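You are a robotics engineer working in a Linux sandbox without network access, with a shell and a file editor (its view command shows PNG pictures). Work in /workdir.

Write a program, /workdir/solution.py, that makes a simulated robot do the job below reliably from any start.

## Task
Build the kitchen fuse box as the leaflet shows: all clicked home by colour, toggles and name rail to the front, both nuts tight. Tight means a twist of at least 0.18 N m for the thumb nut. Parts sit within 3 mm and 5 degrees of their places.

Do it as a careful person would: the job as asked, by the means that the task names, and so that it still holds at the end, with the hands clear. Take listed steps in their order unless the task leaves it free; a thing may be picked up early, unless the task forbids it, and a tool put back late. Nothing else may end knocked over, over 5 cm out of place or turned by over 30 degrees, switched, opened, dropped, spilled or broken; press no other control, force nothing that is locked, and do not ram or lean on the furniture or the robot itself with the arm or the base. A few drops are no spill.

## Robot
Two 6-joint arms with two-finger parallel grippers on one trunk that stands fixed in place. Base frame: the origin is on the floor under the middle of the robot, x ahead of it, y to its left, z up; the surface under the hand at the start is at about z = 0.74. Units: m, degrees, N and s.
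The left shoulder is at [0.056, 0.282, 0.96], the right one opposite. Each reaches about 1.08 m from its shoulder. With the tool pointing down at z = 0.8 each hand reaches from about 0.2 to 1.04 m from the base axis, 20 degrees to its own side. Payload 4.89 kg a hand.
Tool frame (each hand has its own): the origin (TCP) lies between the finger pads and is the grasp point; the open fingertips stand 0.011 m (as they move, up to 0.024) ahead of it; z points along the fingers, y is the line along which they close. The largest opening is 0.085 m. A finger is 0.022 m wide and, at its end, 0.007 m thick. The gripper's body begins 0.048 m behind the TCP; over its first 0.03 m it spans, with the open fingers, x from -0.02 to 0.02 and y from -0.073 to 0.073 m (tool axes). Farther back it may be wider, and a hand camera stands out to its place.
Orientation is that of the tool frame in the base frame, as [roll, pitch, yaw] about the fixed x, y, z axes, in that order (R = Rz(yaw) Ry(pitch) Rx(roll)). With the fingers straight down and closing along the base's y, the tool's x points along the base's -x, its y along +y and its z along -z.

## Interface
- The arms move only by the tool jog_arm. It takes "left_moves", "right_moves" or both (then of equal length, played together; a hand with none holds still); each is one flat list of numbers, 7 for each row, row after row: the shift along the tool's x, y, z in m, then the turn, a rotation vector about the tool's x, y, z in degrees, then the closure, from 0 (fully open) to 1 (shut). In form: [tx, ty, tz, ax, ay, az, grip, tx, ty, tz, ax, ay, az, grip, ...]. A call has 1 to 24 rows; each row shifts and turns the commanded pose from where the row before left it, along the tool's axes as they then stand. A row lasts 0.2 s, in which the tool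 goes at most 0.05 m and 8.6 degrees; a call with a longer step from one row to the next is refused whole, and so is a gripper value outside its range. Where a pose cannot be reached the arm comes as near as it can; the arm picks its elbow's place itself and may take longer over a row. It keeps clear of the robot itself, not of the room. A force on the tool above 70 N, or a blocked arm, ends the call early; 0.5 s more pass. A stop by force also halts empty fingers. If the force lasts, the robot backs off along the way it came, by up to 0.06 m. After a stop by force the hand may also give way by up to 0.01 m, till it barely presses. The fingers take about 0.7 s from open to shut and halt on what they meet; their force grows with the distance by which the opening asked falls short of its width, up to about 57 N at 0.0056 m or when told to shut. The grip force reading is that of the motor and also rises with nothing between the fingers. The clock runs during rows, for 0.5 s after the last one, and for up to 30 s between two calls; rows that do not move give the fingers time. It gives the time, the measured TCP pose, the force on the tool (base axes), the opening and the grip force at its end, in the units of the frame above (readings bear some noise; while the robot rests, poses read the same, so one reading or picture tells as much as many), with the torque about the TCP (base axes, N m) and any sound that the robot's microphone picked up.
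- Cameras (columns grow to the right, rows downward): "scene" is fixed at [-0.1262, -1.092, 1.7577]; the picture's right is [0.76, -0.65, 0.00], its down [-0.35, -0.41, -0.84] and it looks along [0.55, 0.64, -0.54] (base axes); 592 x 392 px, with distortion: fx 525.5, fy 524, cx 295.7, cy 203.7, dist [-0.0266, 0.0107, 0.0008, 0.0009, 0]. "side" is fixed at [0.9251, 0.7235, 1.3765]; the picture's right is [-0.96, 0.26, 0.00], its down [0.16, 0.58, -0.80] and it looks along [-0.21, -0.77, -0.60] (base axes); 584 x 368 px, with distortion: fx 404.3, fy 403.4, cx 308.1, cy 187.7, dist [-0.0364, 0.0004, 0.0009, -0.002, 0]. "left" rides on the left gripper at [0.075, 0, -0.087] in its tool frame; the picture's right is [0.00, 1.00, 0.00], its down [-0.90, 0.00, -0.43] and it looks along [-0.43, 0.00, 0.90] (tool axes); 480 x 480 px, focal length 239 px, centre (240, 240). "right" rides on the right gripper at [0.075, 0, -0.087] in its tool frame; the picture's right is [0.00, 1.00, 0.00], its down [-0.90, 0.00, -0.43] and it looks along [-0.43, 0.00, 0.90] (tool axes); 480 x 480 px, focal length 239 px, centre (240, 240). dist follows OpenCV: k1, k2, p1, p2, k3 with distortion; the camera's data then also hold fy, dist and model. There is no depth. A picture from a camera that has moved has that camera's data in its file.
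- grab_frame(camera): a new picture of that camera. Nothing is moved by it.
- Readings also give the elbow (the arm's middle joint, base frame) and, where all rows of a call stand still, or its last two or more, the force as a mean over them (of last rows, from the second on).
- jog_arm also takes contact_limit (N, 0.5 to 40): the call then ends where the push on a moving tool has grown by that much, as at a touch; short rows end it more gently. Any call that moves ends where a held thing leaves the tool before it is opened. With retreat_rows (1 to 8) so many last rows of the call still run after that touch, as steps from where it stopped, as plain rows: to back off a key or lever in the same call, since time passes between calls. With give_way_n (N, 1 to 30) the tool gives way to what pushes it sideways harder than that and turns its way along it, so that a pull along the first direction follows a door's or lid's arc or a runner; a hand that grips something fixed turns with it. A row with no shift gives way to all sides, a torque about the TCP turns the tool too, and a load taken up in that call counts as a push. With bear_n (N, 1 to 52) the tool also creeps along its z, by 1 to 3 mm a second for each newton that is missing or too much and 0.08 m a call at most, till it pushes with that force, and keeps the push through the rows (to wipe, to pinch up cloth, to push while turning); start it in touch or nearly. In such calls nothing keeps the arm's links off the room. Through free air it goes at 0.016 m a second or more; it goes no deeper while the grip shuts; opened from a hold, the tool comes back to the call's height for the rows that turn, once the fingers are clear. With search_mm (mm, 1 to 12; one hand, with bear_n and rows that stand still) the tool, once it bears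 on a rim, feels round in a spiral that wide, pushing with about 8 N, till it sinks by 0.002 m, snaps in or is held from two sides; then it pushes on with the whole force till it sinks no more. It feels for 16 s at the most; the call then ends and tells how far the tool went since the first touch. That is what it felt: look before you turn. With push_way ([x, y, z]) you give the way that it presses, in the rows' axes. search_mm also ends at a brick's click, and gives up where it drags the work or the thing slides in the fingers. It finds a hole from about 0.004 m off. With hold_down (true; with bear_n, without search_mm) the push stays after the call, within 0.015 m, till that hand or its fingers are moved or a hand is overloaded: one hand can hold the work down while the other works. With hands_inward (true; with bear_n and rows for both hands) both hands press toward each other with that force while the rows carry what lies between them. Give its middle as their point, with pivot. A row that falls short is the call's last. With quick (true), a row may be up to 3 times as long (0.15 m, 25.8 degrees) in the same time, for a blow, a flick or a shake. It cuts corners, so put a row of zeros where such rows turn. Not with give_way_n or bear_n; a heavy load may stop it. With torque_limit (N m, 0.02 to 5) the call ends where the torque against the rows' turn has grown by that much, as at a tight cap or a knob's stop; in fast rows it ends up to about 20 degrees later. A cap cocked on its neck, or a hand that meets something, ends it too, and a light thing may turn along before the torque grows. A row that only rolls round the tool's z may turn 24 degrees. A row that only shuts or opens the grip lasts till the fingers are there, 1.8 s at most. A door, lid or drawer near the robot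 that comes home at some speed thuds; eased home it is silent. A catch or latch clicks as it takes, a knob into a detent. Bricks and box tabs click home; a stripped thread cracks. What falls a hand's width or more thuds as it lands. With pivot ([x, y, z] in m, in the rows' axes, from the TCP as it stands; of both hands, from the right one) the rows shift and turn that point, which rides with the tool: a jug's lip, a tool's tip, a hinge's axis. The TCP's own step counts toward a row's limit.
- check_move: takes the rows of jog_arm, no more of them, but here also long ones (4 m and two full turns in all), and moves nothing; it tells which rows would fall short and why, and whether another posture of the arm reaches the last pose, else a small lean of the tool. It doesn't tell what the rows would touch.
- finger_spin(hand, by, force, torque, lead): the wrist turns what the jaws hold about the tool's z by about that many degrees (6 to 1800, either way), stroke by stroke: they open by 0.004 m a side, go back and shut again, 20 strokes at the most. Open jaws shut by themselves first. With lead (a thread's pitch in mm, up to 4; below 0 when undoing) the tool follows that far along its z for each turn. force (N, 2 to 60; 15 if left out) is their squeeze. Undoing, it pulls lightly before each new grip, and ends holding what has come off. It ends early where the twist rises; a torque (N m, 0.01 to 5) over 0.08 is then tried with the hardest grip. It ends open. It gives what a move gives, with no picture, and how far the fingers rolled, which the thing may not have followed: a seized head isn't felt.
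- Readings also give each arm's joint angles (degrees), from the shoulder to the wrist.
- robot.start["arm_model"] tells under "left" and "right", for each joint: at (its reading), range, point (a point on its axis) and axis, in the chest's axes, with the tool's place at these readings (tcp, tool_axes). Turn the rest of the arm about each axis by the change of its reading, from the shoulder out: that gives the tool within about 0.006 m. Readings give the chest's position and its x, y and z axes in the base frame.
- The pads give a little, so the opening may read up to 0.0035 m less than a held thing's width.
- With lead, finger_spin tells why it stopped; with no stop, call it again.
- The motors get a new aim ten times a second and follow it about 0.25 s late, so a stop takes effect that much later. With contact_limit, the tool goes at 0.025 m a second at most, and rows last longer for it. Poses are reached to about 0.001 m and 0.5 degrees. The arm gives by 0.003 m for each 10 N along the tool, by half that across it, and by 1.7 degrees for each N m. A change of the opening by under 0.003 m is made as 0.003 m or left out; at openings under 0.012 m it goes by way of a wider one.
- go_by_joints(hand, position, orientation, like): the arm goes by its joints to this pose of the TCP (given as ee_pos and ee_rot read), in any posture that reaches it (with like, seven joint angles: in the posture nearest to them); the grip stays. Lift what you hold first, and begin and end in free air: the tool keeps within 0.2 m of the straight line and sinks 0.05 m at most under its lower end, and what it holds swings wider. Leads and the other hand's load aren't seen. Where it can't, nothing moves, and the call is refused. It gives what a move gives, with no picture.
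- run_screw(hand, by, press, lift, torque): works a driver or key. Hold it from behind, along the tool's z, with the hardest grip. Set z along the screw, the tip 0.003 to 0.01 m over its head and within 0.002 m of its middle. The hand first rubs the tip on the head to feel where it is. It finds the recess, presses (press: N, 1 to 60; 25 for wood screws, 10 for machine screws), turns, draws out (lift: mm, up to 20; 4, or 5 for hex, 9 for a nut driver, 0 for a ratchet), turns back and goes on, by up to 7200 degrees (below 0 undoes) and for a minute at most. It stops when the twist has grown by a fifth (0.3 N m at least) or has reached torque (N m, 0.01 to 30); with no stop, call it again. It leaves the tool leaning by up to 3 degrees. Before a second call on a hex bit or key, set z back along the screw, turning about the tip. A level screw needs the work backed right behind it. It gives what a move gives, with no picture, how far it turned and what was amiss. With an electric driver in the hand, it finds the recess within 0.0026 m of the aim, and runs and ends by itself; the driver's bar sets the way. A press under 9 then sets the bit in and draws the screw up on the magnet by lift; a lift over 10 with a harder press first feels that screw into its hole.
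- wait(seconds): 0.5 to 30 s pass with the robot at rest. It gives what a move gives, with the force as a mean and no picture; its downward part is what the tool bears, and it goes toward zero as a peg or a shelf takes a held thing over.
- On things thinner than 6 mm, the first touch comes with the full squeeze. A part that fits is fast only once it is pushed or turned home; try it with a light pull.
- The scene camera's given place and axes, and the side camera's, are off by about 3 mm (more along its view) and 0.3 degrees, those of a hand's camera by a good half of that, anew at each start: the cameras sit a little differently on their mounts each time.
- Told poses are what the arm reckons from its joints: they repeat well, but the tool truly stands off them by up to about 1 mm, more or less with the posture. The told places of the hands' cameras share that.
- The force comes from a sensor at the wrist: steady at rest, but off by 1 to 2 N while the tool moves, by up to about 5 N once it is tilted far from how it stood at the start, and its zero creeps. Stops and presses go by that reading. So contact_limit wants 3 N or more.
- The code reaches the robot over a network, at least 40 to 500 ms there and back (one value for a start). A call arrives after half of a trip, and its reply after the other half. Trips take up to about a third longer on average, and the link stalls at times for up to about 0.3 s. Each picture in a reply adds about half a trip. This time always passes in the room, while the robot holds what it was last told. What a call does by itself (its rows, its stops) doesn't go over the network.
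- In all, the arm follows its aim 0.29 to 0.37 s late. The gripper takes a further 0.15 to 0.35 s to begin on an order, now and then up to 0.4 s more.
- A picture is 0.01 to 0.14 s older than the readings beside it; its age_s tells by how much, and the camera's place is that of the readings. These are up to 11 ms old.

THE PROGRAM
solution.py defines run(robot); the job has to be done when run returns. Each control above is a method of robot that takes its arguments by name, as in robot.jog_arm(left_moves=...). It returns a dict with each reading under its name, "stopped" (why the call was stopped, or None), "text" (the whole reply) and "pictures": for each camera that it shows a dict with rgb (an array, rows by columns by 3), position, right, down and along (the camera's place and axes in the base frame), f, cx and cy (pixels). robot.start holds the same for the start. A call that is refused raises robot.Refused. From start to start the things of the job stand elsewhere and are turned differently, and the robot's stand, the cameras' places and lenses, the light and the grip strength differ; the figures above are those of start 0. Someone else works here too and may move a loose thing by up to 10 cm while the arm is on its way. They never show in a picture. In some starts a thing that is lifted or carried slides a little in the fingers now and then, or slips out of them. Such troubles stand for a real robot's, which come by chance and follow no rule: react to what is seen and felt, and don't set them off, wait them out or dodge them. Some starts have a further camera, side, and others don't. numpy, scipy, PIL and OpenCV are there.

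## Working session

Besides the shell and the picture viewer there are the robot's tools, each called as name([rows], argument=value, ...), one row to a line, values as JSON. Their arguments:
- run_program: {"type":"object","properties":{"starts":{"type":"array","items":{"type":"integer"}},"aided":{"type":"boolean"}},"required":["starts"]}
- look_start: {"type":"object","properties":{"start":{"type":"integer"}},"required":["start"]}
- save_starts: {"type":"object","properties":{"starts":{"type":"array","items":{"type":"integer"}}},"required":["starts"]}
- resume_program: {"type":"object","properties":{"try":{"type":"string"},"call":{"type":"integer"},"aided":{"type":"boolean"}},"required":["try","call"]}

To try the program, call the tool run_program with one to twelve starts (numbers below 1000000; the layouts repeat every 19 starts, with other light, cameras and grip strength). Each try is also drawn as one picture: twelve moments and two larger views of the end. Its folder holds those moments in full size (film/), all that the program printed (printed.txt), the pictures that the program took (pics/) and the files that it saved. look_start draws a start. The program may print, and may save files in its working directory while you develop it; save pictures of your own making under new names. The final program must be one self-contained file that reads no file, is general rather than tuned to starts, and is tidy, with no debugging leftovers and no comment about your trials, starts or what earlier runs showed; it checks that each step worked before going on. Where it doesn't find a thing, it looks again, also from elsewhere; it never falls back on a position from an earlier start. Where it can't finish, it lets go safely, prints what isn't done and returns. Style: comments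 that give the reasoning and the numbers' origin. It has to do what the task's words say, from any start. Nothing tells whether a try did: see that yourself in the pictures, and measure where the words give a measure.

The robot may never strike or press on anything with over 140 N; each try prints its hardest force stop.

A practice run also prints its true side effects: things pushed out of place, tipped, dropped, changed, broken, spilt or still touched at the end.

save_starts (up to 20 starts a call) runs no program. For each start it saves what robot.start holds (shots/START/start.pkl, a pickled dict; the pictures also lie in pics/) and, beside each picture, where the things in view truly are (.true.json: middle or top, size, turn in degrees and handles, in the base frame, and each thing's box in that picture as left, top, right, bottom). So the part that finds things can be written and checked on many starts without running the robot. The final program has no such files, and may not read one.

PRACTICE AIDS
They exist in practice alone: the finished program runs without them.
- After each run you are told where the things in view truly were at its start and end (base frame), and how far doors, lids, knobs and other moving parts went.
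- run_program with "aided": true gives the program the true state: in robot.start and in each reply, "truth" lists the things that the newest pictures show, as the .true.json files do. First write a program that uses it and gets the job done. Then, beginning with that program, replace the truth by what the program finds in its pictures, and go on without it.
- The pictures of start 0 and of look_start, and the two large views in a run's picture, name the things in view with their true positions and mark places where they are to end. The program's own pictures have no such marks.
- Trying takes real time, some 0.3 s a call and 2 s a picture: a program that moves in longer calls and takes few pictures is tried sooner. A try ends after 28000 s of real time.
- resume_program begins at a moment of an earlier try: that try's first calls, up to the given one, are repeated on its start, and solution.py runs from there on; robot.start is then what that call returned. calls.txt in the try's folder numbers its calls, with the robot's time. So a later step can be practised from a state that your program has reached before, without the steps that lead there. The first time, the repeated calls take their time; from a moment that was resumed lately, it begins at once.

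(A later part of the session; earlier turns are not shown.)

run_program(starts=[228,229,230,231,232,235,237,240,241,242,244,246], aided=true)

```text
start 228: the program ran to its end; ended at 403 s after 176 calls; force stops 0; side effects: none; picture: runs/015_start228/film.png
truly, at the start (base frame, m): fuse box cover middle [0.845, 0.277, 0.787], turned -90.0 degrees; earth leakage switch middle [0.646, -0.197, 0.769], turned -78.0 degrees; hob breaker middle [0.835, -0.33, 0.787], turned -90.0 degrees; appliance breaker middle [0.705, -0.27, 0.787], turned -90.0 degrees; appliance breaker middle [0.835, -0.19, 0.787], turned -90.0 degrees; socket breaker middle [0.705, -0.375, 0.787], turned -90.0 degrees; socket breaker middle [0.835, -0.26, 0.787], turned -90.0 degrees; light breaker middle [0.705, -0.322, 0.787], turned -90.0 degrees; neutral bar middle [0.918, -0.034, 0.758], turned -159.0 degrees; earth bar middle [0.895, 0.025, 0.758], turned 158.0 degrees; comb busbar middle [0.676, 0.315, 0.774], turned -90.0 degrees; thumb nut middle [0.655, 0.19, 0.758], turned -90.0 degrees; thumb nut middle [0.716, 0.209, 0.758], turned 97.0 degrees; fuse box base middle [0.755, 0.0, 0.8], turned -90.0 degrees; wiring board middle [0.785, 0.0, 0.756], turned -90.0 degrees
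truly, at the end (base frame, m): fuse box cover middle [0.757, 0.0, 0.814], turned -90.0 degrees; earth leakage switch middle [0.646, -0.197, 0.769], turned -81.0 degrees; hob breaker middle [0.835, -0.33, 0.787], turned -90.0 degrees; appliance breaker middle [0.705, -0.27, 0.787], turned -90.0 degrees; appliance breaker middle [0.835, -0.19, 0.787], turned -90.0 degrees; socket breaker middle [0.705, -0.375, 0.787], turned -90.0 degrees; socket breaker middle [0.835, -0.26, 0.787], turned -90.0 degrees; light breaker middle [0.705, -0.322, 0.787], turned -90.0 degrees; neutral bar middle [0.918, -0.034, 0.758], turned -159.0 degrees; earth bar middle [0.895, 0.025, 0.758], turned 158.0 degrees; comb busbar middle [0.531, -0.001, 0.747], turned -90.0 degrees; thumb nut middle [0.755, -0.1, 0.851], turned -135.0 degrees; thumb nut middle [0.755, 0.1, 0.851], turned 93.0 degrees
Trying again: the busbar has left the fingers
Trying again: the cover has left the fingers
Trying again: the cover has left the fingers
Trying again: the thumb nut has left the fingers
Trying again: the thumb nut has left the fingers
The fuse box is built.

start 229: the program ran to its end; ended at 368 s after 180 calls; force stops 0; side effects: none; picture: runs/015_start229/film.png
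truly, at the start (base frame, m): fuse box cover middle [0.845, 0.327, 0.787], turned -90.0 degrees; earth leakage switch middle [0.685, -0.136, 0.769], turned -90.0 degrees; hob breaker middle [0.835, -0.28, 0.787], turned -90.0 degrees; appliance breaker middle [0.705, -0.22, 0.787], turned -90.0 degrees; appliance breaker middle [0.835, -0.14, 0.787], turned -90.0 degrees; socket breaker middle [0.705, -0.325, 0.787], turned -90.0 degrees; socket breaker middle [0.835, -0.21, 0.787], turned -90.0 degrees; light breaker middle [0.705, -0.272, 0.787], turned -90.0 degrees; neutral bar middle [0.899, -0.046, 0.758], turned -115.0 degrees; earth bar middle [0.948, 0.21, 0.758], turned 90.0 degrees; comb busbar middle [0.676, 0.365, 0.774], turned -90.0 degrees; thumb nut middle [0.655, 0.24, 0.758], turned -90.0 degrees; thumb nut middle [0.734, 0.249, 0.758], turned -112.0 degrees; fuse box base middle [0.755, 0.05, 0.8], turned -90.0 degrees; wiring board middle [0.785, 0.05, 0.756], turned -90.0 degrees
truly, at the end (base frame, m): fuse box cover middle [0.756, 0.049, 0.814], turned -90.0 degrees; earth leakage switch middle [0.685, -0.136, 0.769], turned -92.0 degrees; hob breaker middle [0.835, -0.28, 0.787], turned -90.0 degrees; appliance breaker middle [0.705, -0.22, 0.787], turned -90.0 degrees; appliance breaker middle [0.835, -0.14, 0.787], turned -90.0 degrees; socket breaker middle [0.705, -0.325, 0.787], turned -90.0 degrees; socket breaker middle [0.835, -0.21, 0.787], turned -90.0 degrees; light breaker middle [0.705, -0.272, 0.787], turned -90.0 degrees; neutral bar middle [0.899, -0.046, 0.758], turned -115.0 degrees; earth bar middle [0.948, 0.21, 0.758], turned 90.0 degrees; comb busbar middle [0.531, 0.053, 0.747], turned -90.0 degrees; thumb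 nut middle [0.755, -0.05, 0.851], turned -1.0 degrees; thumb nut middle [0.755, 0.15, 0.851], turned -124.0 degrees
Trying again: the busbar has left the fingers
Trying again: the cover has left the fingers
Trying again: the thumb nut has left the fingers
Trying again: the thumb nut has left the fingers
Trying again: the fingers have missed the thumb nut
Trying again: the thumb nut has left the fingers
Trying again: the thumb nut has left the fingers
The fuse box is built.

start 230: the program ran to its end; ended at 438 s after 106 calls; force stops 0; side effects: none; picture: runs/015_start230/film.png
truly, at the start (base frame, m): fuse box cover middle [0.745, 0.227, 0.787], turned -90.0 degrees; earth leakage switch middle [0.605, -0.25, 0.787], turned -90.0 degrees; hob breaker middle [0.735, -0.38, 0.787], turned -90.0 degrees; appliance breaker middle [0.605, -0.32, 0.787], turned -90.0 degrees; appliance breaker middle [0.735, -0.24, 0.787], turned -90.0 degrees; socket breaker middle [0.605, -0.425, 0.787], turned -90.0 degrees; socket breaker middle [0.735, -0.31, 0.787], turned -90.0 degrees; light breaker middle [0.605, -0.372, 0.787], turned -90.0 degrees; neutral bar middle [0.81, -0.11, 0.762], turned -96.0 degrees; earth bar middle [0.798, 0.071, 0.758], turned -13.0 degrees; comb busbar middle [0.576, 0.265, 0.774], turned -90.0 degrees; thumb nut middle [0.555, 0.14, 0.758], turned -90.0 degrees; thumb nut middle [0.615, 0.14, 0.758], turned -90.0 degrees; fuse box base middle [0.655, -0.05, 0.8], turned -90.0 degrees; wiring board middle [0.685, -0.05, 0.756], turned -90.0 degrees
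truly, at the end (base frame, m): fuse box cover middle [0.604, -0.035, 0.817], turned -98.0 degrees; earth leakage switch middle [0.605, -0.25, 0.787], turned -90.0 degrees; hob breaker middle [0.735, -0.38, 0.787], turned -90.0 degrees; appliance breaker middle [0.605, -0.32, 0.787], turned -90.0 degrees; appliance breaker middle [0.735, -0.24, 0.787], turned -90.0 degrees; socket breaker middle [0.605, -0.425, 0.787], turned -90.0 degrees; socket breaker middle [0.735, -0.31, 0.787], turned -90.0 degrees; light breaker middle [0.605, -0.372, 0.787], turned -90.0 degrees; neutral bar middle [0.81, -0.11, 0.762], turned -96.0 degrees; earth bar middle [0.798, 0.071, 0.758], turned -13.0 degrees; comb busbar middle [0.43, 0.22, 0.747], turned 30.0 degrees; thumb nut middle [0.555, 0.14, 0.758], turned -90.0 degrees; thumb nut middle [0.615, 0.14, 0.758], turned -90.0 degrees
Trying again: the busbar has left the fingers
Trying again: the cover has left the fingers
Trying again: things round the busbar are not as they were seen
Trying again: things round the busbar are not as they were seen
Trying again: things round the busbar are not as they were seen
Trying again: things round the busbar are not as they were seen
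Trying again: things round the busbar are not as they were seen
Trying again: things round the busbar are not as they were seen
Not done: no hand can get at the cover. Still to fit: earth bar, earth leakage switch, yellow breaker, blue breaker, blue breaker, grey breaker, grey breaker, red breaker, busbar, cover, thumb nut, thumb nut.

start 231: the program ran to its end; ended at 717 s after 288 calls; force stops 0; side effects: none; picture: runs/015_start231/film.png
truly, at the start (base frame, m): fuse box cover middle [0.845, 0.227, 0.787], turned -90.0 degrees; earth leakage switch middle [0.705, -0.25, 0.787], turned -90.0 degrees; hob breaker middle [0.835, -0.38, 0.787], turned -90.0 degrees; appliance breaker middle [0.705, -0.32, 0.787], turned -90.0 degrees; appliance breaker middle [0.835, -0.24, 0.787], turned -90.0 degrees; socket breaker middle [0.705, -0.425, 0.787], turned -90.0 degrees; socket breaker middle [0.835, -0.31, 0.787], turned -90.0 degrees; light breaker middle [0.705, -0.372, 0.787], turned -90.0 degrees; neutral bar middle [0.945, -0.126, 0.758], turned 97.0 degrees; earth bar middle [0.906, 0.055, 0.758], turned 92.0 degrees; comb busbar middle [0.676, 0.265, 0.774], turned -90.0 degrees; thumb nut middle [0.655, 0.14, 0.758], turned -90.0 degrees; thumb nut middle [0.731, 0.136, 0.758], turned -122.0 degrees; fuse box base middle [0.755, -0.05, 0.8], turned -90.0 degrees
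truly, at the end (base frame, m): fuse box cover middle [0.845, 0.227, 0.787], turned -90.0 degrees; earth leakage switch middle [0.755, 0.004, 0.814], turned -90.0 degrees; hob breaker middle [0.755, -0.023, 0.814], turned -90.0 degrees; appliance breaker middle [0.755, -0.059, 0.814], turned -90.0 degrees; appliance breaker middle [0.755, -0.041, 0.814], turned -90.0 degrees; socket breaker middle [0.755, -0.077, 0.814], turned -90.0 degrees; socket breaker middle [0.755, -0.095, 0.814], turned -90.0 degrees; light breaker middle [0.755, -0.113, 0.814], turned -91.0 degrees; neutral bar middle [0.945, -0.126, 0.758], turned 97.0 degrees; earth bar middle [0.906, 0.055, 0.758], turned 92.0 degrees; comb busbar middle [0.676, 0.265, 0.774], turned -90.0 degrees; thumb nut middle [0.655, 0.14, 0.758], turned -90.0 degrees; thumb nut middle [0.731, 0.136, 0.758], turned -122.0 degrees
Trying again: the earth leakage switch has left the fingers
Trying again: the yellow breaker has left the fingers
Trying again: the blue breaker has left the fingers
Trying again: the blue breaker has left the fingers
Trying again: the grey breaker has left the fingers
Trying again: the grey breaker has left the fingers
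Trying again: things round the grey breaker are not as they were seen
Trying again: the red breaker has left the fingers
The fuse box is built.

start 232: the program ran to its end; ended at 315 s after 146 calls; force stops 0; side effects: none; picture: runs/015_start232/film.png
truly, at the start (base frame, m): fuse box cover middle [0.895, 0.227, 0.787], turned -90.0 degrees; earth leakage switch middle [0.661, -0.361, 0.769], turned -177.0 degrees; hob breaker middle [0.885, -0.38, 0.787], turned -90.0 degrees; appliance breaker middle [0.755, -0.32, 0.787], turned -90.0 degrees; appliance breaker middle [0.885, -0.24, 0.787], turned -90.0 degrees; socket breaker middle [0.755, -0.425, 0.787], turned -90.0 degrees; socket breaker middle [0.885, -0.31, 0.787], turned -90.0 degrees; light breaker middle [0.755, -0.372, 0.787], turned -90.0 degrees; neutral bar middle [0.925, -0.084, 0.758], turned -106.0 degrees; earth bar middle [0.931, 0.031, 0.758], turned 63.0 degrees; comb busbar middle [0.726, 0.265, 0.774], turned -90.0 degrees; thumb nut middle [0.705, 0.14, 0.758], turned -90.0 degrees; thumb nut middle [0.765, 0.14, 0.758], turned -90.0 degrees; fuse box base middle [0.805, -0.05, 0.8], turned -90.0 degrees
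truly, at the end (base frame, m): fuse box cover middle [0.895, 0.227, 0.787], turned -90.0 degrees; earth leakage switch middle [0.805, 0.004, 0.814], turned -90.0 degrees; hob breaker middle [0.885, -0.38, 0.787], turned -90.0 degrees; appliance breaker middle [0.755, -0.32, 0.787], turned -90.0 degrees; appliance breaker middle [0.885, -0.24, 0.787], turned -90.0 degrees; socket breaker middle [0.755, -0.425, 0.787], turned -90.0 degrees; socket breaker middle [0.885, -0.31, 0.787], turned -90.0 degrees; light breaker middle [0.755, -0.372, 0.787], turned -90.0 degrees; neutral bar middle [0.864, -0.005, 0.788], turned -90.0 degrees; earth bar middle [0.864, -0.095, 0.788], turned 90.0 degrees; comb busbar middle [0.726, 0.265, 0.774], turned -90.0 degrees; thumb nut middle [0.705, 0.14, 0.758], turned -90.0 degrees; thumb nut middle [0.765, 0.14, 0.758], turned -90.0 degrees
Trying again: the neutral bar has left the fingers
Trying again: the earth bar has left the fingers
The fuse box is built.

start 235: the program ran to its end; ended at 426 s after 187 calls; force stops 0; side effects: none; picture: runs/015_start235/film.png
truly, at the start (base frame, m): fuse box cover middle [0.895, 0.377, 0.787], turned -90.0 degrees; earth leakage switch middle [0.78, -0.095, 0.769], turned -161.0 degrees; hob breaker middle [0.885, -0.23, 0.787], turned -90.0 degrees; appliance breaker middle [0.755, -0.17, 0.787], turned -90.0 degrees; appliance breaker middle [0.885, -0.09, 0.787], turned -90.0 degrees; socket breaker middle [0.755, -0.275, 0.787], turned -90.0 degrees; socket breaker middle [0.885, -0.16, 0.787], turned -90.0 degrees; light breaker middle [0.755, -0.222, 0.787], turned -90.0 degrees; neutral bar middle [0.974, 0.02, 0.758], turned 161.0 degrees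; earth bar middle [0.959, 0.217, 0.758], turned 169.0 degrees; comb busbar middle [0.726, 0.415, 0.774], turned -90.0 degrees; thumb nut middle [0.705, 0.29, 0.758], turned -90.0 degrees; thumb nut middle [0.765, 0.29, 0.758], turned -90.0 degrees
truly, at the end (base frame, m): fuse box cover middle [0.895, 0.377, 0.787], turned -90.0 degrees; earth leakage switch middle [0.805, 0.154, 0.814], turned -90.0 degrees; hob breaker middle [0.885, -0.23, 0.787], turned -90.0 degrees; appliance breaker middle [0.755, -0.17, 0.787], turned -90.0 degrees; appliance breaker middle [0.885, -0.09, 0.787], turned -90.0 degrees; socket breaker middle [0.755, -0.275, 0.787], turned -90.0 degrees; socket breaker middle [0.885, -0.16, 0.787], turned -90.0 degrees; light breaker middle [0.755, -0.222, 0.787], turned -90.0 degrees; neutral bar middle [0.864, 0.145, 0.788], turned 90.0 degrees; earth bar middle [0.864, 0.055, 0.788], turned -90.0 degrees; comb busbar middle [0.726, 0.415, 0.774], turned -90.0 degrees; thumb nut middle [0.705, 0.29, 0.758], turned -90.0 degrees; thumb nut middle [0.765, 0.29, 0.758], turned -90.0 degrees
Trying again: the neutral bar has left the fingers
Trying again: the earth bar has left the fingers
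Trying again: the earth leakage switch has left the fingers
Trying again: things round the earth leakage switch are not as they were seen
The fuse box is built.

start 237: the program ran to its end; ended at 312 s after 141 calls; force stops 0; side effects: none; picture: runs/015_start237/film.png
truly, at the start (base frame, m): fuse box cover middle [0.945, 0.177, 0.787], turned -90.0 degrees; earth leakage switch middle [0.747, -0.269, 0.769], turned 84.0 degrees; hob breaker middle [0.935, -0.43, 0.787], turned -90.0 degrees; appliance breaker middle [0.805, -0.37, 0.787], turned -90.0 degrees; appliance breaker middle [0.935, -0.29, 0.787], turned -90.0 degrees; socket breaker middle [0.805, -0.475, 0.787], turned -90.0 degrees; socket breaker middle [0.935, -0.36, 0.787], turned -90.0 degrees; light breaker middle [0.805, -0.422, 0.787], turned -90.0 degrees; neutral bar middle [0.989, -0.259, 0.758], turned -2.0 degrees; earth bar middle [1.044, -0.067, 0.758], turned 118.0 degrees; comb busbar middle [0.776, 0.215, 0.774], turned -90.0 degrees; thumb nut middle [0.755, 0.09, 0.758], turned -90.0 degrees; thumb nut middle [0.815, 0.09, 0.758], turned -90.0 degrees
truly, at the end (base frame, m): fuse box cover middle [0.945, 0.177, 0.787], turned -90.0 degrees; earth leakage switch middle [0.855, -0.046, 0.814], turned -90.0 degrees; hob breaker middle [0.935, -0.43, 0.787], turned -90.0 degrees; appliance breaker middle [0.805, -0.37, 0.787], turned -90.0 degrees; appliance breaker middle [0.935, -0.29, 0.787], turned -90.0 degrees; socket breaker middle [0.805, -0.475, 0.787], turned -90.0 degrees; socket breaker middle [0.935, -0.36, 0.787], turned -90.0 degrees; light breaker middle [0.805, -0.422, 0.787], turned -90.0 degrees; neutral bar middle [0.914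, -0.055, 0.788], turned 89.0 degrees; earth bar middle [0.914, -0.145, 0.788], turned 90.0 degrees; comb busbar middle [0.776, 0.215, 0.774], turned -90.0 degrees; thumb nut middle [0.755, 0.09, 0.758], turned -90.0 degrees; thumb nut middle [0.815, 0.09, 0.758], turned -90.0 degrees
Trying again: the earth bar has left the fingers
The fuse box is built.

start 240: the program ran to its end; ended at 721 s after 241 calls; force stops 0; side effects: none; picture: runs/015_start240/film.png
truly, at the start (base frame, m): fuse box cover middle [0.895, 0.327, 0.787], turned -90.0 degrees; earth leakage switch middle [0.755, -0.15, 0.787], turned -90.0 degrees; hob breaker middle [0.885, -0.28, 0.787], turned -90.0 degrees; appliance breaker middle [0.755, -0.22, 0.787], turned -90.0 degrees; appliance breaker middle [0.885, -0.14, 0.787], turned -90.0 degrees; socket breaker middle [0.755, -0.325, 0.787], turned -90.0 degrees; socket breaker middle [0.885, -0.21, 0.787], turned -90.0 degrees; light breaker middle [0.755, -0.272, 0.787], turned -90.0 degrees; neutral bar middle [0.962, 0.016, 0.758], turned -176.0 degrees; earth bar middle [0.681, 0.134, 0.758], turned 71.0 degrees; comb busbar middle [0.726, 0.365, 0.774], turned -90.0 degrees; thumb nut middle [0.705, 0.24, 0.758], turned -90.0 degrees; thumb nut middle [0.776, 0.242, 0.758], turned -16.0 degrees
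truly, at the end (base frame, m): fuse box cover middle [0.895, 0.327, 0.787], turned -90.0 degrees; earth leakage switch middle [0.805, 0.104, 0.814], turned -90.0 degrees; hob breaker middle [0.805, 0.077, 0.814], turned -90.0 degrees; appliance breaker middle [0.752, -0.26, 0.77], turned -93.0 degrees; appliance breaker middle [0.755, -0.135, 0.787], turned -92.0 degrees; socket breaker middle [0.751, -0.358, 0.76], turned 81.0 degrees; socket breaker middle [0.896, -0.21, 0.787], turned -84.0 degrees; light breaker middle [0.753, -0.309, 0.771], turned -94.0 degrees; neutral bar middle [0.962, 0.016, 0.758], turned -176.0 degrees; earth bar middle [0.681, 0.134, 0.758], turned 71.0 degrees; comb busbar middle [0.726, 0.365, 0.774], turned -90.0 degrees; thumb nut middle [0.705, 0.24, 0.758], turned -90.0 degrees; thumb nut middle [0.776, 0.242, 0.758], turned -16.0 degrees; fuse box base middle [0.805, 0.05, 0.8], turned -90.0 degrees; wiring board middle [0.835, 0.05, 0.756], turned -90.0 degrees; fuse box leaflet middle [1.138, 0.056, 0.873], turned -87.0 degrees
Trying again: the yellow breaker has left the fingers
Trying again: the yellow breaker has left the fingers
Trying again: the blue breaker has left the fingers
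dev limit

start 241: the program ran to its end; ended at 723 s after 243 calls; force stops 0; side effects: none; picture: runs/015_start241/film.png
truly, at the start (base frame, m): fuse box cover middle [0.895, 0.277, 0.787], turned -90.0 degrees; earth leakage switch middle [0.755, -0.2, 0.787], turned -90.0 degrees; hob breaker middle [0.885, -0.33, 0.787], turned -90.0 degrees; appliance breaker middle [0.755, -0.27, 0.787], turned -90.0 degrees; appliance breaker middle [0.885, -0.19, 0.787], turned -90.0 degrees; socket breaker middle [0.755, -0.375, 0.787], turned -90.0 degrees; socket breaker middle [0.885, -0.26, 0.787], turned -90.0 degrees; light breaker middle [0.755, -0.322, 0.787], turned -90.0 degrees; neutral bar middle [0.957, -0.032, 0.758], turned 19.0 degrees; earth bar middle [0.952, 0.091, 0.758], turned 87.0 degrees; comb busbar middle [0.726, 0.315, 0.774], turned -90.0 degrees; thumb nut middle [0.705, 0.19, 0.758], turned -90.0 degrees; thumb nut middle [0.765, 0.174, 0.758], turned -74.0 degrees; fuse box base middle [0.805, 0.0, 0.8], turned -90.0 degrees
truly, at the end (base frame, m): fuse box cover middle [0.895, 0.277, 0.787], turned -90.0 degrees; earth leakage switch middle [0.805, 0.054, 0.814], turned -90.0 degrees; hob breaker middle [0.805, 0.027, 0.814], turned -90.0 degrees; appliance breaker middle [0.755, -0.316, 0.772], turned -93.0 degrees; appliance breaker middle [0.805, 0.009, 0.814], turned -90.0 degrees; socket breaker middle [0.754, -0.404, 0.76], turned 127.0 degrees; socket breaker middle [0.885, -0.26, 0.787], turned -90.0 degrees; light breaker middle [0.754, -0.359, 0.772], turned -92.0 degrees; neutral bar middle [0.957, -0.032, 0.758], turned 19.0 degrees; earth bar middle [0.952, 0.091, 0.758], turned 87.0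 degrees; comb busbar middle [0.726, 0.315, 0.774], turned -90.0 degrees; thumb nut middle [0.705, 0.19, 0.758], turned -90.0 degrees; thumb nut middle [0.765, 0.174, 0.758], turned -74.0 degrees; fuse box base middle [0.805, 0.0, 0.8], turned -90.0 degrees; wiring board middle [0.835, 0.0, 0.756], turned -90.0 degrees; fuse box leaflet middle [1.139, 0.012, 0.873], turned -90.0 degrees
Trying again: the earth leakage switch has left the fingers
Trying again: the yellow breaker has left the fingers
Trying again: the blue breaker has left the fingers
Trying again: the blue breaker has left the fingers
dev limit

start 242: the program ran to its end; ended at 120 s after 34 calls; force stops 0; side effects: none; picture: runs/015_start242/film.png
truly, at the start (base frame, m): fuse box cover middle [0.795, 0.327, 0.787], turned -90.0 degrees; earth leakage switch middle [0.879, -0.266, 0.769], turned -83.0 degrees; hob breaker middle [0.785, -0.28, 0.787], turned -90.0 degrees; appliance breaker middle [0.655, -0.22, 0.787], turned -90.0 degrees; appliance breaker middle [0.785, -0.14, 0.787], turned -90.0 degrees; socket breaker middle [0.655, -0.325, 0.787], turned -90.0 degrees; socket breaker middle [0.785, -0.21, 0.787], turned -90.0 degrees; light breaker middle [0.655, -0.272, 0.787], turned -90.0 degrees; neutral bar middle [0.867, -0.146, 0.758], turned 119.0 degrees; earth bar middle [0.838, 0.104, 0.758], turned -111.0 degrees; comb busbar middle [0.626, 0.365, 0.774], turned -90.0 degrees; thumb nut middle [0.605, 0.24, 0.758], turned -90.0 degrees; thumb nut middle [0.665, 0.24, 0.758], turned -90.0 degrees; fuse box base middle [0.705, 0.05, 0.8], turned -90.0 degrees; wiring board middle [0.735, 0.05, 0.756], turned -90.0 degrees
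truly, at the end (base frame, m): fuse box cover middle [0.795, 0.327, 0.787], turned -90.0 degrees; earth leakage switch middle [0.879, -0.266, 0.769], turned -83.0 degrees; hob breaker middle [0.785, -0.28, 0.787], turned -90.0 degrees; appliance breaker middle [0.655, -0.22, 0.787], turned -90.0 degrees; appliance breaker middle [0.785, -0.14, 0.787], turned -90.0 degrees; socket breaker middle [0.655, -0.325, 0.787], turned -90.0 degrees; socket breaker middle [0.785, -0.21, 0.787], turned -90.0 degrees; light breaker middle [0.655, -0.272, 0.787], turned -90.0 degrees; neutral bar middle [0.867, -0.146, 0.758], turned 119.0 degrees; earth bar middle [0.838, 0.104, 0.758], turned -111.0 degrees; comb busbar middle [0.562, 0.363, 0.752], turned -90.0 degrees; thumb nut middle [0.605, 0.24, 0.758], turned -90.0 degrees; thumb nut middle [0.665, 0.24, 0.758], turned -90.0 degrees
Trying again: the busbar has left the fingers
Not done: no hand can get at the busbar. Still to fit: neutral bar, earth bar, earth leakage switch, yellow breaker, blue breaker, blue breaker, grey breaker, grey breaker, red breaker, busbar, cover, thumb nut, thumb nut.

start 244: the program ran to its end; ended at 502 s after 208 calls; force stops 0; side effects: none; picture: runs/015_start244/film.png
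truly, at the start (base frame, m): fuse box cover middle [0.745, 0.227, 0.787], turned -90.0 degrees; earth leakage switch middle [0.513, 0.019, 0.769], turned -175.0 degrees; hob breaker middle [0.735, -0.38, 0.787], turned -90.0 degrees; appliance breaker middle [0.605, -0.32, 0.787], turned -90.0 degrees; appliance breaker middle [0.735, -0.24, 0.787], turned -90.0 degrees; socket breaker middle [0.605, -0.425, 0.787], turned -90.0 degrees; socket breaker middle [0.735, -0.31, 0.787], turned -90.0 degrees; light breaker middle [0.605, -0.372, 0.787], turned -90.0 degrees; neutral bar middle [0.785, -0.143, 0.758], turned -82.0 degrees; earth bar middle [0.816, -0.008, 0.758], turned -141.0 degrees; comb busbar middle [0.576, 0.265, 0.774], turned -90.0 degrees; thumb nut middle [0.555, 0.14, 0.758], turned -90.0 degrees; thumb nut middle [0.615, 0.14, 0.758], turned -90.0 degrees; fuse box base middle [0.655, -0.05, 0.8], turned -90.0 degrees; wiring board middle [0.685, -0.05, 0.756], turned -90.0 degrees
truly, at the end (base frame, m): fuse box cover middle [0.656, -0.052, 0.814], turned -90.0 degrees; earth leakage switch middle [0.514, 0.019, 0.769], turned -163.0 degrees; hob breaker middle [0.735, -0.38, 0.787], turned -90.0 degrees; appliance breaker middle [0.605, -0.32, 0.787], turned -90.0 degrees; appliance breaker middle [0.735, -0.24, 0.787], turned -90.0 degrees; socket breaker middle [0.605, -0.425, 0.787], turned -90.0 degrees; socket breaker middle [0.735, -0.31, 0.787], turned -90.0 degrees; light breaker middle [0.605, -0.372, 0.787], turned -90.0 degrees; neutral bar middle [0.785, -0.143, 0.758], turned -82.0 degrees; earth bar middle [0.816, -0.008, 0.758], turned -141.0 degrees; comb busbar middle [0.43, -0.197, 0.747], turned -90.0 degrees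; thumb nut middle [0.655, -0.15, 0.851], turned -49.0 degrees; thumb nut middle [0.655, 0.05, 0.851], turned -114.0 degrees
Trying again: things round the busbar are not as they were seen
Trying again: the busbar has left the fingers
Trying again: the cover has left the fingers
Trying again: the thumb nut has left the fingers
Trying again: the thumb nut has left the fingers
Trying again: the thumb nut has left the fingers
The fuse box is built.

start 246: the program ran to its end; ended at 626 s after 269 calls; force stops 0; side effects: none; picture: runs/015_start246/film.png
truly, at the start (base frame, m): fuse box cover middle [0.945, 0.227, 0.787], turned -90.0 degrees; earth leakage switch middle [0.818, -0.25, 0.769], turned 176.0 degrees; hob breaker middle [0.935, -0.38, 0.787], turned -90.0 degrees; appliance breaker middle [0.805, -0.32, 0.787], turned -90.0 degrees; appliance breaker middle [0.935, -0.24, 0.787], turned -90.0 degrees; socket breaker middle [0.805, -0.425, 0.787], turned -90.0 degrees; socket breaker middle [0.935, -0.31, 0.787], turned -90.0 degrees; light breaker middle [0.805, -0.372, 0.787], turned -90.0 degrees; neutral bar middle [1.017, -0.064, 0.758], turned -172.0 degrees; earth bar middle [1.037, 0.027, 0.758], turned -82.0 degrees; comb busbar middle [0.776, 0.265, 0.774], turned -90.0 degrees; thumb nut middle [0.755, 0.14, 0.758], turned -90.0 degrees; thumb nut middle [0.829, 0.139, 0.758], turned 36.0 degrees
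truly, at the end (base frame, m): fuse box cover middle [0.638, 0.226, 0.782], turned -92.0 degrees; earth leakage switch middle [0.856, 0.005, 0.814], turned -90.0 degrees; hob breaker middle [0.935, -0.38, 0.787], turned -90.0 degrees; appliance breaker middle [0.805, -0.32, 0.787], turned -90.0 degrees; appliance breaker middle [0.935, -0.24, 0.787], turned -90.0 degrees; socket breaker middle [0.805, -0.425, 0.787], turned -90.0 degrees; socket breaker middle [0.935, -0.31, 0.787], turned -90.0 degrees; light breaker middle [0.805, -0.372, 0.787], turned -90.0 degrees; neutral bar middle [0.915, -0.004, 0.788], turned -90.0 degrees; earth bar middle [0.915, -0.094, 0.788], turned -90.0 degrees; comb busbar middle [0.776, 0.265, 0.774], turned -90.0 degrees; thumb nut middle [0.755, 0.14, 0.758], turned -90.0 degrees; thumb nut middle [0.829, 0.139, 0.758], turned 36.0 degrees
Trying again: the neutral bar has left the fingers
Trying again: the neutral bar has left the fingers
Trying again: the cover has left the fingers
Trying again: things round the earth bar are not as they were seen
Trying again: the fingers have missed the earth bar
Trying again: things round the earth bar are not as they were seen
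Trying again: things round the earth bar are not as they were seen
Trying again: the right hand has fallen short
Trying again: things round the earth leakage switch are not as they were seen
Trying again: the earth leakage switch has left the fingers
The fuse box is built.
```

```bash
cd /workdir; cat dev/lg.sh; dev/lg.sh 015_start242 0 200 'pic |box |held |press|carry|shut|regrip|stroke|contact' | cut -c1-190 | tail -30; echo; dev/lg.sh 015_start230 30 500 'pic |box |held |press|carry|shut|regrip|stroke|contact' | cut -c1-190 | head -90
```

```text
#!/bin/bash
# lg.sh run [from-t] [to-t] [grep -v pattern]
sed '/Traceback/,$d' /workdir/runs/$1/log.txt | awk -v a=${2:-0} -v b=${3:-9999} '$1>=a && $1<=b' | grep -Ev "${4:-XXXX}" | sed -E 's/ +/ /g; s/\[ /[/g; s/ \]/]/g; s/^ //; s/\.[0-9] c[0-9]+//; s/-0\.([] ])/0\1/g; s/([0-9])\.([] ])/\1\2/g; s/(\.[0-9])[0-9]([] ][^a-z0-9]|\])/\1\2/g; s/stopped in row//; s/; the commanded pose is now the measured one//' | cut -c1-170
0 LAYOUT 14
2 STEP busbar
12 found neutral bar 0.7 [195.06 162.54 7.0] up [0 1 0]
12 found grey breaker 0.7 [259.28 81.01 36.0] up [0 0 1]
12 found blue breaker 0.7 [189.42 80.89 36.0] up [0 0 1]
12 found grey breaker 0.6 [375.0 -49.36 36.0] up [0 0 1]
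12 found red breaker 0.6 [321.8 -49.42 36.0] up [0 0 1]
12 found blue breaker 0.6 [269.4 -49.31 36.0] up [0 0 1]
12 found yellow breaker 0.6 [329.7 81.25 36.0] up [0 0 1]
22 found earth bar 0.8 [-54.59 132.99 7.0] up [0 1 0]
22 found thumb nut 0.6 [-190.4 -40.11 7] up [0 0 1]
22 found thumb nut 0.6 [-190.3 -100.06 6.9] up [0 0 1]
31 found cover 0.8 [-277.54 89 36.4] up [0 0 1]
31 found busbar 0.7 [-316.5 -79.75 23.1] up [0 0 1]
51 found earth leakage switch 0.6 [315.42 174.75 17.5] up [1 0 0]
51 plan busbar left seat (0, 0) cost 52 tests 6/270 room 6.0 6.0 zone 0 lean 0 0 w 7.0 23 17 tip [0 -9.5 15]
62 review busbar 0.87 0.9 [-0.7 -0.26 0.0] [0.03 0 0.3]
70 DROP busbar [-300 -120 51.7]
73 TROUBLE the busbar has left the fingers
86 inspect [-300.2 -119.5] 4
86 found busbar 0.6 [-313.6 -143.37 0.3] up [0 -0.7 -0.6]

31 review thumb nut 0.59 1.0 [0.18 2.29 0.0] [-0.0 -0.02 0]
31 review thumb nut 0.64 1.0 [-0.07 2.46 0.0] [0 -0.01 0]
31 review busbar 0.83 0.9 [-0.47 1.56 0] [0 -0.01 0.0]
38 DROP busbar [-182 -150 31]
44 TROUBLE the busbar has left the fingers
55 inspect [-159.6 -149.4] 4
55 found busbar 0.6 [-241.7 -154.6 -4.8] up [0.02 0.3 0.9]
55 plan busbar right seat (0, 0) cost 34 tests 4/400 room 2.7 6.0 zone 0 lean 17 0 w 7.0 16 17 tip [0 -9.5 15]
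70 review busbar 0.60 0.8 [-0.45 2 -0.8] [-0.08 1.39 0.0]
85 put [0.3 -0.23 0.8] [0.2 -0.6 -0.4]
88 STEP cover
88 plan cover right seat (0, 0) cost 35 tests 26/660 room 6.0 6.0 zone 0 lean 0 0 w 16.0 32 26 tip [14 -44 64]
93 review earth bar 0.83 0.9 [0.75 1.4 -0.0] [0.01 0 -0.1]
93 review cover 0.89 0.9 [-0.23 1.1 -0.0] [0.06 0.01 0]
99 DROP cover [-1 -1.99 159.8]
107 TROUBLE the cover has left the fingers
116 inspect [-0.6 -2.8] 4
116 review thumb nut 0.65 1.0 [-0.4 -2.2 -0.0] [0 0.01 0]
116 review thumb nut 0.55 1.0 [-0.1 -2.4 -0.0] [0.01 0.02 0]
152 found busbar 0.7 [1.6 -224.4 -3.7] up [0 0.35 0.9]
165 review neutral bar 0.67 0.8 [1.4 -0.3 0.0] [-0.04 0.01 0.4]
171 review busbar 0.48 0.9 [9.24 0.26 0.0] [0 0.0 -179.3]
171 found cover 0.6 [176.5 -293.2 67.3] up [0 1 0]
171 found busbar 0.5 [5.3 -223.3 -0.2] up [0 0 1]
171 plan busbar right put (0, 0) cost 24 tests 18/11106 room 6.0 3.1 zone 0 lean 0 21 w 7.0 23 12 tip [0 -9.5 15]
202 review busbar 0.64 0.9 [0.65 0.97 0.0] [0 -0.0 -179.8]
202 TROUBLE things round the busbar are not as they were seen
202 plan busbar right put (0, 0) cost 21 tests 11/11106 room 6.0 3.1 zone 0 lean 0 21 w 7.0 23 12 tip [0 -9.5 15]
225 review busbar 0.63 0.9 [-1.16 3.14 0] [0 0 -179.9]
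225 TROUBLE things round the busbar are not as they were seen
225 plan busbar right put (0, 0) cost 27 tests 20/11106 room 6.0 3.1 zone 0 lean 0 21 w 7.0 23 12 tip [0 -9.5 15]
246 review busbar 0.67 0.9 [1.0 -0.0 -0.0] [0 -0.0 -179.9]
246 TROUBLE things round the busbar are not as they were seen
246 plan busbar right put (0, 0) cost 31 tests 11/11106 room 6.0 3.1 zone 0 lean 0 21 w 7.0 23 12 tip [-4 -9.5 15]
267 review thumb nut 0.16 0.7 [-0.2 -22.58 0.0] [0 -0.01 0]
267 review busbar 0.64 0.9 [-1 0.2 0.0] [0 -0.0 -179.8]
267 TROUBLE things round the busbar are not as they were seen
278 inspect [-189.8 -40.8] 4
278 review thumb nut 0.75 1.0 [-1.06 2.0 -0.0] [-0.0 -0.02 0]
278 found thumb nut 0.7 [-191.6 -41.53 6.9] up [0 0 1]
278 plan busbar right put (0, 0) cost 36 tests 13/10700 room 6.0 3.1 zone 0 lean 0 21 w 7.0 23 12 tip [8 -9.5 15]
309 review busbar 0.58 0.9 [0.85 1.1 -0.0] [-0.0 -0.0 -179.9]
309 found busbar 0.6 [-0.0 -222.6 -3.7] up [0 0.35 0.9]
309 TROUBLE things round the busbar are not as they were seen
309 plan busbar right put (0, 0) cost 62 tests 42/10070 room 2.3 3.0 zone 0 lean 23 23 w 7.0 16 12 tip [-8.1 -9.5 16.8]
337 review grey breaker 0.11 0.7 [4.1 -13.1 -0.0] [-0.04 0.0 -171.8]
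337 review blue breaker 0.03 0.8 [21.0 -20.79 0.0] [0.02 0.01 0.9]
337 review busbar 0.59 0.9 [-0.6 -0.97 0.0] [0.0 -0.0 -0.0]
337 TROUBLE things round the busbar are not as they were seen
353 inspect [259.05 78.7] 4
353 found grey breaker 0.8 [259.38 78.41 36.2] up [0 0 1]
353 found blue breaker 0.7 [189.35 78.41 36.0] up [0 0 1]
353 plan busbar right put (0, 0) cost 65 tests 7/10070 room 1.5 2.2 zone 0 lean 23 23 w 7.0 16 12 tip [4.1 -9.5 15.9]
387 review busbar 0.62 0.9 [0.1 -0.0 -0.0] [-0.02 0 -0.2]
405 put [0.15 0.0 -0.1] [-0.5 -0.8 0.4]
```

```bash
cd /workdir; cat dev/z1.py; dev/lg.sh 015_start230 99 175 'held |press|carry|shut|regrip|stroke|contact' | cut -c1-150; grep -n "pic " runs/015_start242/log.txt | tail -5
```

```text
# z1.py run pics x y z [half]: crops round a box-frame point, with believed parts overlaid
from ov import *
run=sys.argv[1]; P=pics(run); ims=[]; half=int(sys.argv[6]) if len(sys.argv)>6 else 70
for k in eval(sys.argv[2]):
    n,s=P[k]; w=world_of(n); pic=Picture(s,n['mount'],n['opening']); c=apply(w.site,tuple(map(float,sys.argv[3:6])))
    print(k,[(t['name'],apply(inverse(w.site),np.array(t['centre'])*1000).round(1),t['tilt'],t['yaw']) for t in n['truth'] or [] if np.linalg.norm(np.array(t['centre'])*1000-c)<70 and 'base' not in t['name'] and 'board' not in t['name']])
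    ims.append(zoom(pic,[(p.kind.shape,p.frame,w.scene(p),(255,0,255)) for p in w.parts if np.linalg.norm(p.frame[:3,3]-c)<110],c,half,150/half))
sheet(ims,4)
99 DROP cover [-1 -1.99 159.8]
107 TROUBLE the cover has left the fingers
110 pic 14 right
112 pic 15 right
114 pic 16 right
116 pic 17 right
116 inspect [-0.6 -2.8] 4
116 box 0.08 1.0 [-0.4 -3.3 -0.0] [0 -0.0 -0.0]
116 find_box 0.13 1.0 [687.8 -10.21 750.6]
116 review thumb nut 0.65 1.0 [-0.4 -2.2 -0.0] [0 0.01 0]
116 review thumb nut 0.55 1.0 [-0.1 -2.4 -0.0] [0.01 0.02 0]
148 pic 18 right
152 pic 19 right
152 found busbar 0.7 [1.6 -224.4 -3.7] up [0 0.35 0.9]
158 pic 20 right
162 pic 21 right
165 pic 22 right
165 review neutral bar 0.67 0.8 [1.4 -0.3 0.0] [-0.04 0.01 0.4]
171 pic 23 right
171 review busbar 0.48 0.9 [9.24 0.26 0.0] [0 0.0 -179.3]
171 found cover 0.6 [176.5 -293.2 67.3] up [0 1 0]
171 found busbar 0.5 [5.3 -223.3 -0.2] up [0 0 1]
171 plan busbar right put (0, 0) cost 24 tests 18/11106 room 6.0 3.1 zone 0 lean 0 21 w 7.0 23 12 tip [0 -9.5 15]
28:  62.7 c20   pic 11 left
34:  78.5 c27   pic 12 left
35:  81.0 c29   pic 13 left
36:  83.6 c31   pic 14 left
37:  86.3 c33   pic 15 left
```

```bash
cd /workdir/dev; export OMP_NUM_THREADS=1 OPENBLAS_NUM_THREADS=1; python z1.py 015_start230 "[14,15,16,17,19,23]" -15 -51 60 150; cp ../tmp/v.png ../tmp/v1.png; python z1.py 015_start242 "[12,13,14,15]" -313 -143 0 70; cp ../tmp/v.png ../tmp/v2.png
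```

```text
14 [('fuse box cover', array([ 2.5,  3.7, 77.3]), 4, -90.0)]
15 [('fuse box cover', array([ 2.5,  5.7, 78.3]), 2, -90.0)]
16 [('fuse box cover', array([ 2.5,  3.7, 78.3]), 2, -90.0)]
17 [('fuse box cover', array([ 2.5,  3.7, 77.3]), 4, -90.0)]
19 [('fuse box cover', array([ 2.5,  4.7, 78.3]), 0, -90.0)]
23 [('fuse box cover', array([ 2.5,  4.7, 78.3]), 0, -90.0)]
12 [('comb busbar', array([-313.4, -143.2,    1.3]), 123, -90.0)]
13 [('comb busbar', array([-313.4, -143.2,    1.3]), 123, -90.0)]
14 [('comb busbar', array([-313.4, -143.2,    1.3]), 123, -90.0)]
15 [('comb busbar', array([-313.4, -143.2,    1.3]), 123, -90.0)]
```

View /workdir/tmp/v1.png

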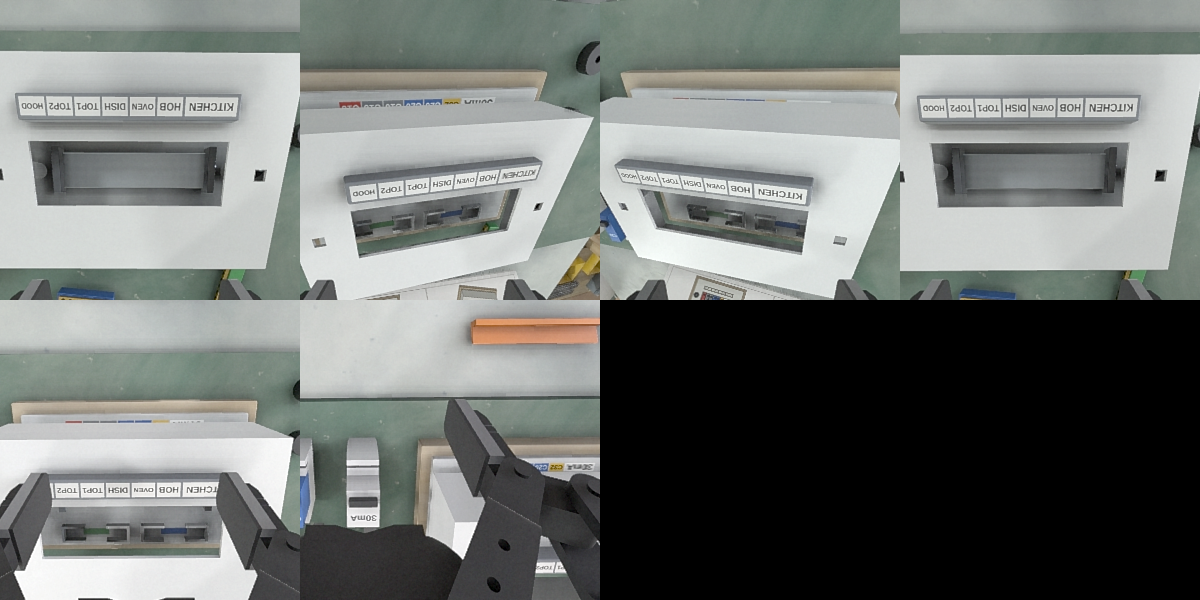

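View /workdir/tmp/v2.png

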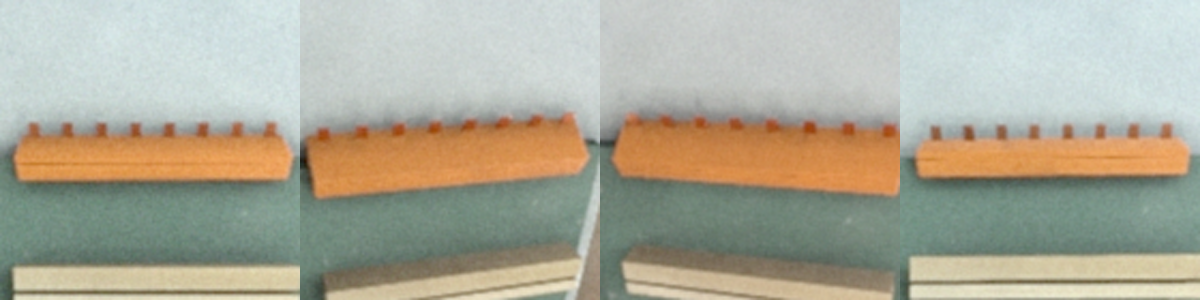

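```bash
cd /workdir; dev/lg.sh 015_start240 100 730 'pic |box |held |press|carry|shut|regrip|stroke|contact|gap' | cut -c1-150; echo;  dev/lg.sh 015_start241 250 730 'pic |box |held |press|carry|shut|regrip|stroke|contact|gap' | cut -c1-150
```

```text
107 inspect [206.5 -49.9] 4
107 review grey breaker 0.86 1.0 [11.0 -0.02 0] [-0.0 -0.01 5.8]
107 review grey breaker 0.18 1.0 [3.5 -1.0 -0.0] [-0.0 -0.0 -177.0]
107 review red breaker 0.09 1.0 [-2.7 -10.7 -0.0] [0.01 0.08 177.7]
107 review blue breaker 0.08 1.0 [-1.3 -3.92 0.0] [0.0 -0.0 -2.1]
107 found grey breaker 0.8 [259.41 90.08 35.9] up [0 0 1]
107 found yellow breaker 0.6 [208.3 -59.23 8.5] up [-1 0 0]
107 found blue breaker 0.6 [308.7 -54.12 19.0] up [-0.94 0 0.3]
107 found red breaker 0.5 [357.8 -53.58 19.4] up [-0.94 0 0.3]
107 found blue breaker 0.6 [308.8 -54.17 19.1] up [-0.95 0 0.3]
107 found red breaker 0.5 [357.8 -53.58 19.4] up [-0.94 0 0.3]
146 inspect [259.24 78.6] 4
146 review blue breaker 0.77 1.0 [2.4 -0.61 0.1] [0.1 -0.04 0.0]
173 inspect [374.4 -52.0] 4
200 inspect [268.7 -54.0] 4
226 found busbar 0.8 [-316.9 -79.37 23.2] up [0 0 1]
250 inspect [179.61 231.1] 4
250 review blue breaker 0.76 1.0 [-2.56 1.2 0.0] [-0.01 0.11 0.0]
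287 inspect [106.93 242.3] 4
287 review neutral bar 0.63 1.0 [-1.99 0.73 0.0] [0 0 -0.8]
325 inspect [13.53 238.8] 4
357 review thumb nut 0.72 1.0 [-2.61 1.37 0] [-0.0 -0.01 0]
357 review thumb nut 0.78 1.0 [-2.64 1.18 0.0] [0 0 0]
357 review earth bar 0.78 1.0 [-1.59 0.3 -0.0] [0.01 0.01 0.7]
357 review yellow breaker 0.72 0.7 [-1.72 1.9 -0.1] [0.05 0.09 0.2]
362 review blue breaker 0.70 1.0 [-2.08 1.8 -0.5] [0 0.01 0.0]
366 review grey breaker 0.82 1.0 [-2.44 0.85 0.0] [-0.03 0.1 -0.0]
370 review cover 0.83 0.9 [-2.44 1.46 0.4] [0.34 0.14 0.1]
385 review red breaker 0.65 0.7 [-2.02 1.4 -0.2] [0 0 -0.0]
389 review blue breaker 0.73 0.8 [1.13 0.8 -0.1] [-0.0 -0.01 0.4]
393 review busbar 0.69 0.9 [-1.5 1.5 -0.0] [-0.01 0 0.4]
403 inspect [-91.88 203.8] 4
446 inspect [-143.2 -390.9] 4
446 plan yellow breaker left put (0, 0) cost 100 tests 51/8941 room 3.6 5.6 zone 0 lean 30 60 w 45.0 61 55 tip [-0.75 0 55.4]
466 review yellow breaker 0.69 1.0 [-0.4 -1.97 0.2] [-0.05 0.0 -0.1]
484 put [-0.26 0.22 0.4] [0.2 -2.2 1.6]
486 plan yellow breaker left seat (0, 0) cost 28 tests 60/1328 room 6.0 6.0 zone 0 lean 0 0 w 45.0 61 55 tip [8 0 46.5]
490 review yellow breaker 0.59 1.0 [-0.9 -0.2 -0.0] [-0.01 0.0 -0.2]
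505 TROUBLE the yellow breaker has left the fingers
517 inspect [-19.1 -199.9] 4
517 found yellow breaker 0.6 [-0.3 -211.26 25.3] up [0 0 1]
545 review earth bar 0.61 1.0 [1.1 -0.3 0.0] [-0.0 -0.0 -0.4]
545 review busbar 0.77 1.0 [1.3 -1.32 0.0] [0.02 0 -0.4]
562 review blue breaker 0.81 1.0 [-1.1 -0.9 0.1] [0.0 -0.0 -0.4]
571 review yellow breaker 0.77 0.8 [-1.88 0.2 -0.0] [0.02 0.0 -0.3]
580 review red breaker 0.61 0.8 [-1.8 -0.3 -0.1] [0 0 -0.0]
588 review earth bar 0.74 0.8 [-2.0 -0.2 -0.0] [0.02 0.0 -0.7]
588 review busbar 0.82 1.0 [-2.0 -0.5 -0.0] [-0.03 0 0.2]
600 inspect [-106.16 223.6] 4
627 inspect [39.74 232.3] 4
627 found grey breaker 0.5 [-3.35 239.04 22.0] up [0.3 -0.2 -0.8]
627 plan yellow breaker left seat (0, 0) cost 30 tests 4/1085 room 6.0 3.0 zone 0 lean 0 0 w 45.0 61 55 tip [4 0 48]
656 review yellow breaker 0.68 1.0 [0.3 -0.4 -0.0] [-0.0 -0.03 0.5]
687 STEP blue breaker
687 plan blue breaker right seat (0, 0) cost 52 tests 62/540 room 6.0 6.0 zone 0 lean 0 0 w 45.0 61 55 tip [8 0 46.5]
699 review blue breaker 0.56 0.8 [1.7 -0.16 0.3] [-0.02 0 -0.2]
699 review blue breaker 0.76 1.0 [2.7 1.14 0.2] [0.0 -0.0 -0.0]
706 DROP blue breaker [178.26 5.7 50.1]
710 TROUBLE the blue breaker has left the fingers
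720 LIMIT
720 END cpu 396.41

251 found busbar 0.8 [-314.8 -78.45 23.1] up [0 0 1]
271 review neutral bar 0.68 1.0 [-0.7 -1.75 0.0] [-0.02 0.0 -0.4]
271 review thumb nut 0.53 1.0 [0 -1.86 0] [-0.02 0.01 0]
288 review neutral bar 0.63 1.0 [0.84 1.9 -0.0] [0.0 -0.01 0.1]
292 review thumb nut 0.70 1.0 [-0.13 1.62 0.0] [0.0 -0.01 0]
318 inspect [46.93 227.0] 4
349 inspect [111.34 218.6] 4
349 plan yellow breaker right put (0, 0) cost 125 tests 697/113757 room 3.0 5.6 zone 0 lean 9 60 w 45.0 61 55 tip [-0.75 0 55.4]
388 review yellow breaker 0.65 1.0 [-0.6 -0.7 -0.9] [-1.04 0.03 0.0]
408 put [0.8 -0.2 -0.0] [-1.5 0.3 0]
410 plan yellow breaker right seat (0, 0) cost 24 tests 62/1386 room 6.0 6.0 zone 0 lean 0 0 w 45.0 61 55 tip [8 0 46.5]
414 review yellow breaker 0.67 1.0 [-0.11 0.8 -0.0] [0 0.0 -0.1]
447 STEP blue breaker
447 plan blue breaker right seat (0, 0) cost 20 tests 54/686 room 6.0 6.0 zone 0 lean 0 0 w 45.0 61 55 tip [8 0 46.5]
451 review blue breaker 0.77 1.0 [-1.01 1.1 -0.1] [0.05 0.0 -0.3]
458 DROP blue breaker [163.6 -73.79 50.2]
463 TROUBLE the blue breaker has left the fingers
473 inspect [153.9 -124.3] 4
473 found blue breaker 0.7 [173.8 -26.59 36.4] up [0 0 1]
506 review thumb nut 0.76 1.0 [-0.0 -2.09 0] [-0.0 -0.01 0]
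506 review thumb nut 0.77 1.0 [0.0 -1.9 -0.0] [-0.0 -0.03 0]
518 review neutral bar 0.61 1.0 [-0.8 -1.9 -0.0] [-0.01 0.0 -0.0]
541 review neutral bar 0.66 1.0 [0.77 1.92 0] [0 -0.02 0.3]
545 review thumb nut 0.71 1.0 [0.21 1.49 0.0] [0.05 0.03 0]
558 review thumb nut 0.67 0.8 [1.15 1.05 0] [0.01 0.01 0]
572 inspect [107.2 -158.8] 4
600 inspect [47.26 212.1] 4
629 inspect [-49.13 213.5] 4
629 found grey breaker 0.5 [56.1 216.32 18.1] up [0.44 0.1 -0.8]
629 plan blue breaker right seat (0, 0) cost 52 tests 108/1034 room 6.0 6.0 zone 0 lean 0 0 w 45.0 61 55 tip [8 0 46.5]
666 review blue breaker 0.75 1.0 [-0.41 1.3 -0.3] [0.08 0.0 -0.1]
697 STEP blue breaker
697 plan blue breaker right put (0, 0) cost 111 tests 776/81331 room 1.7 5.6 zone 0 lean 10 60 w 45.0 61 55 tip [-2.04 0 56.1]
705 review blue breaker 0.59 1.0 [0.3 -0.55 0.2] [0.0 -0.1 -0.1]
714 DROP blue breaker [239.3 -88.7 38.2]
718 TROUBLE the blue breaker has left the fingers
722 LIMIT
722 END cpu 409.34
```

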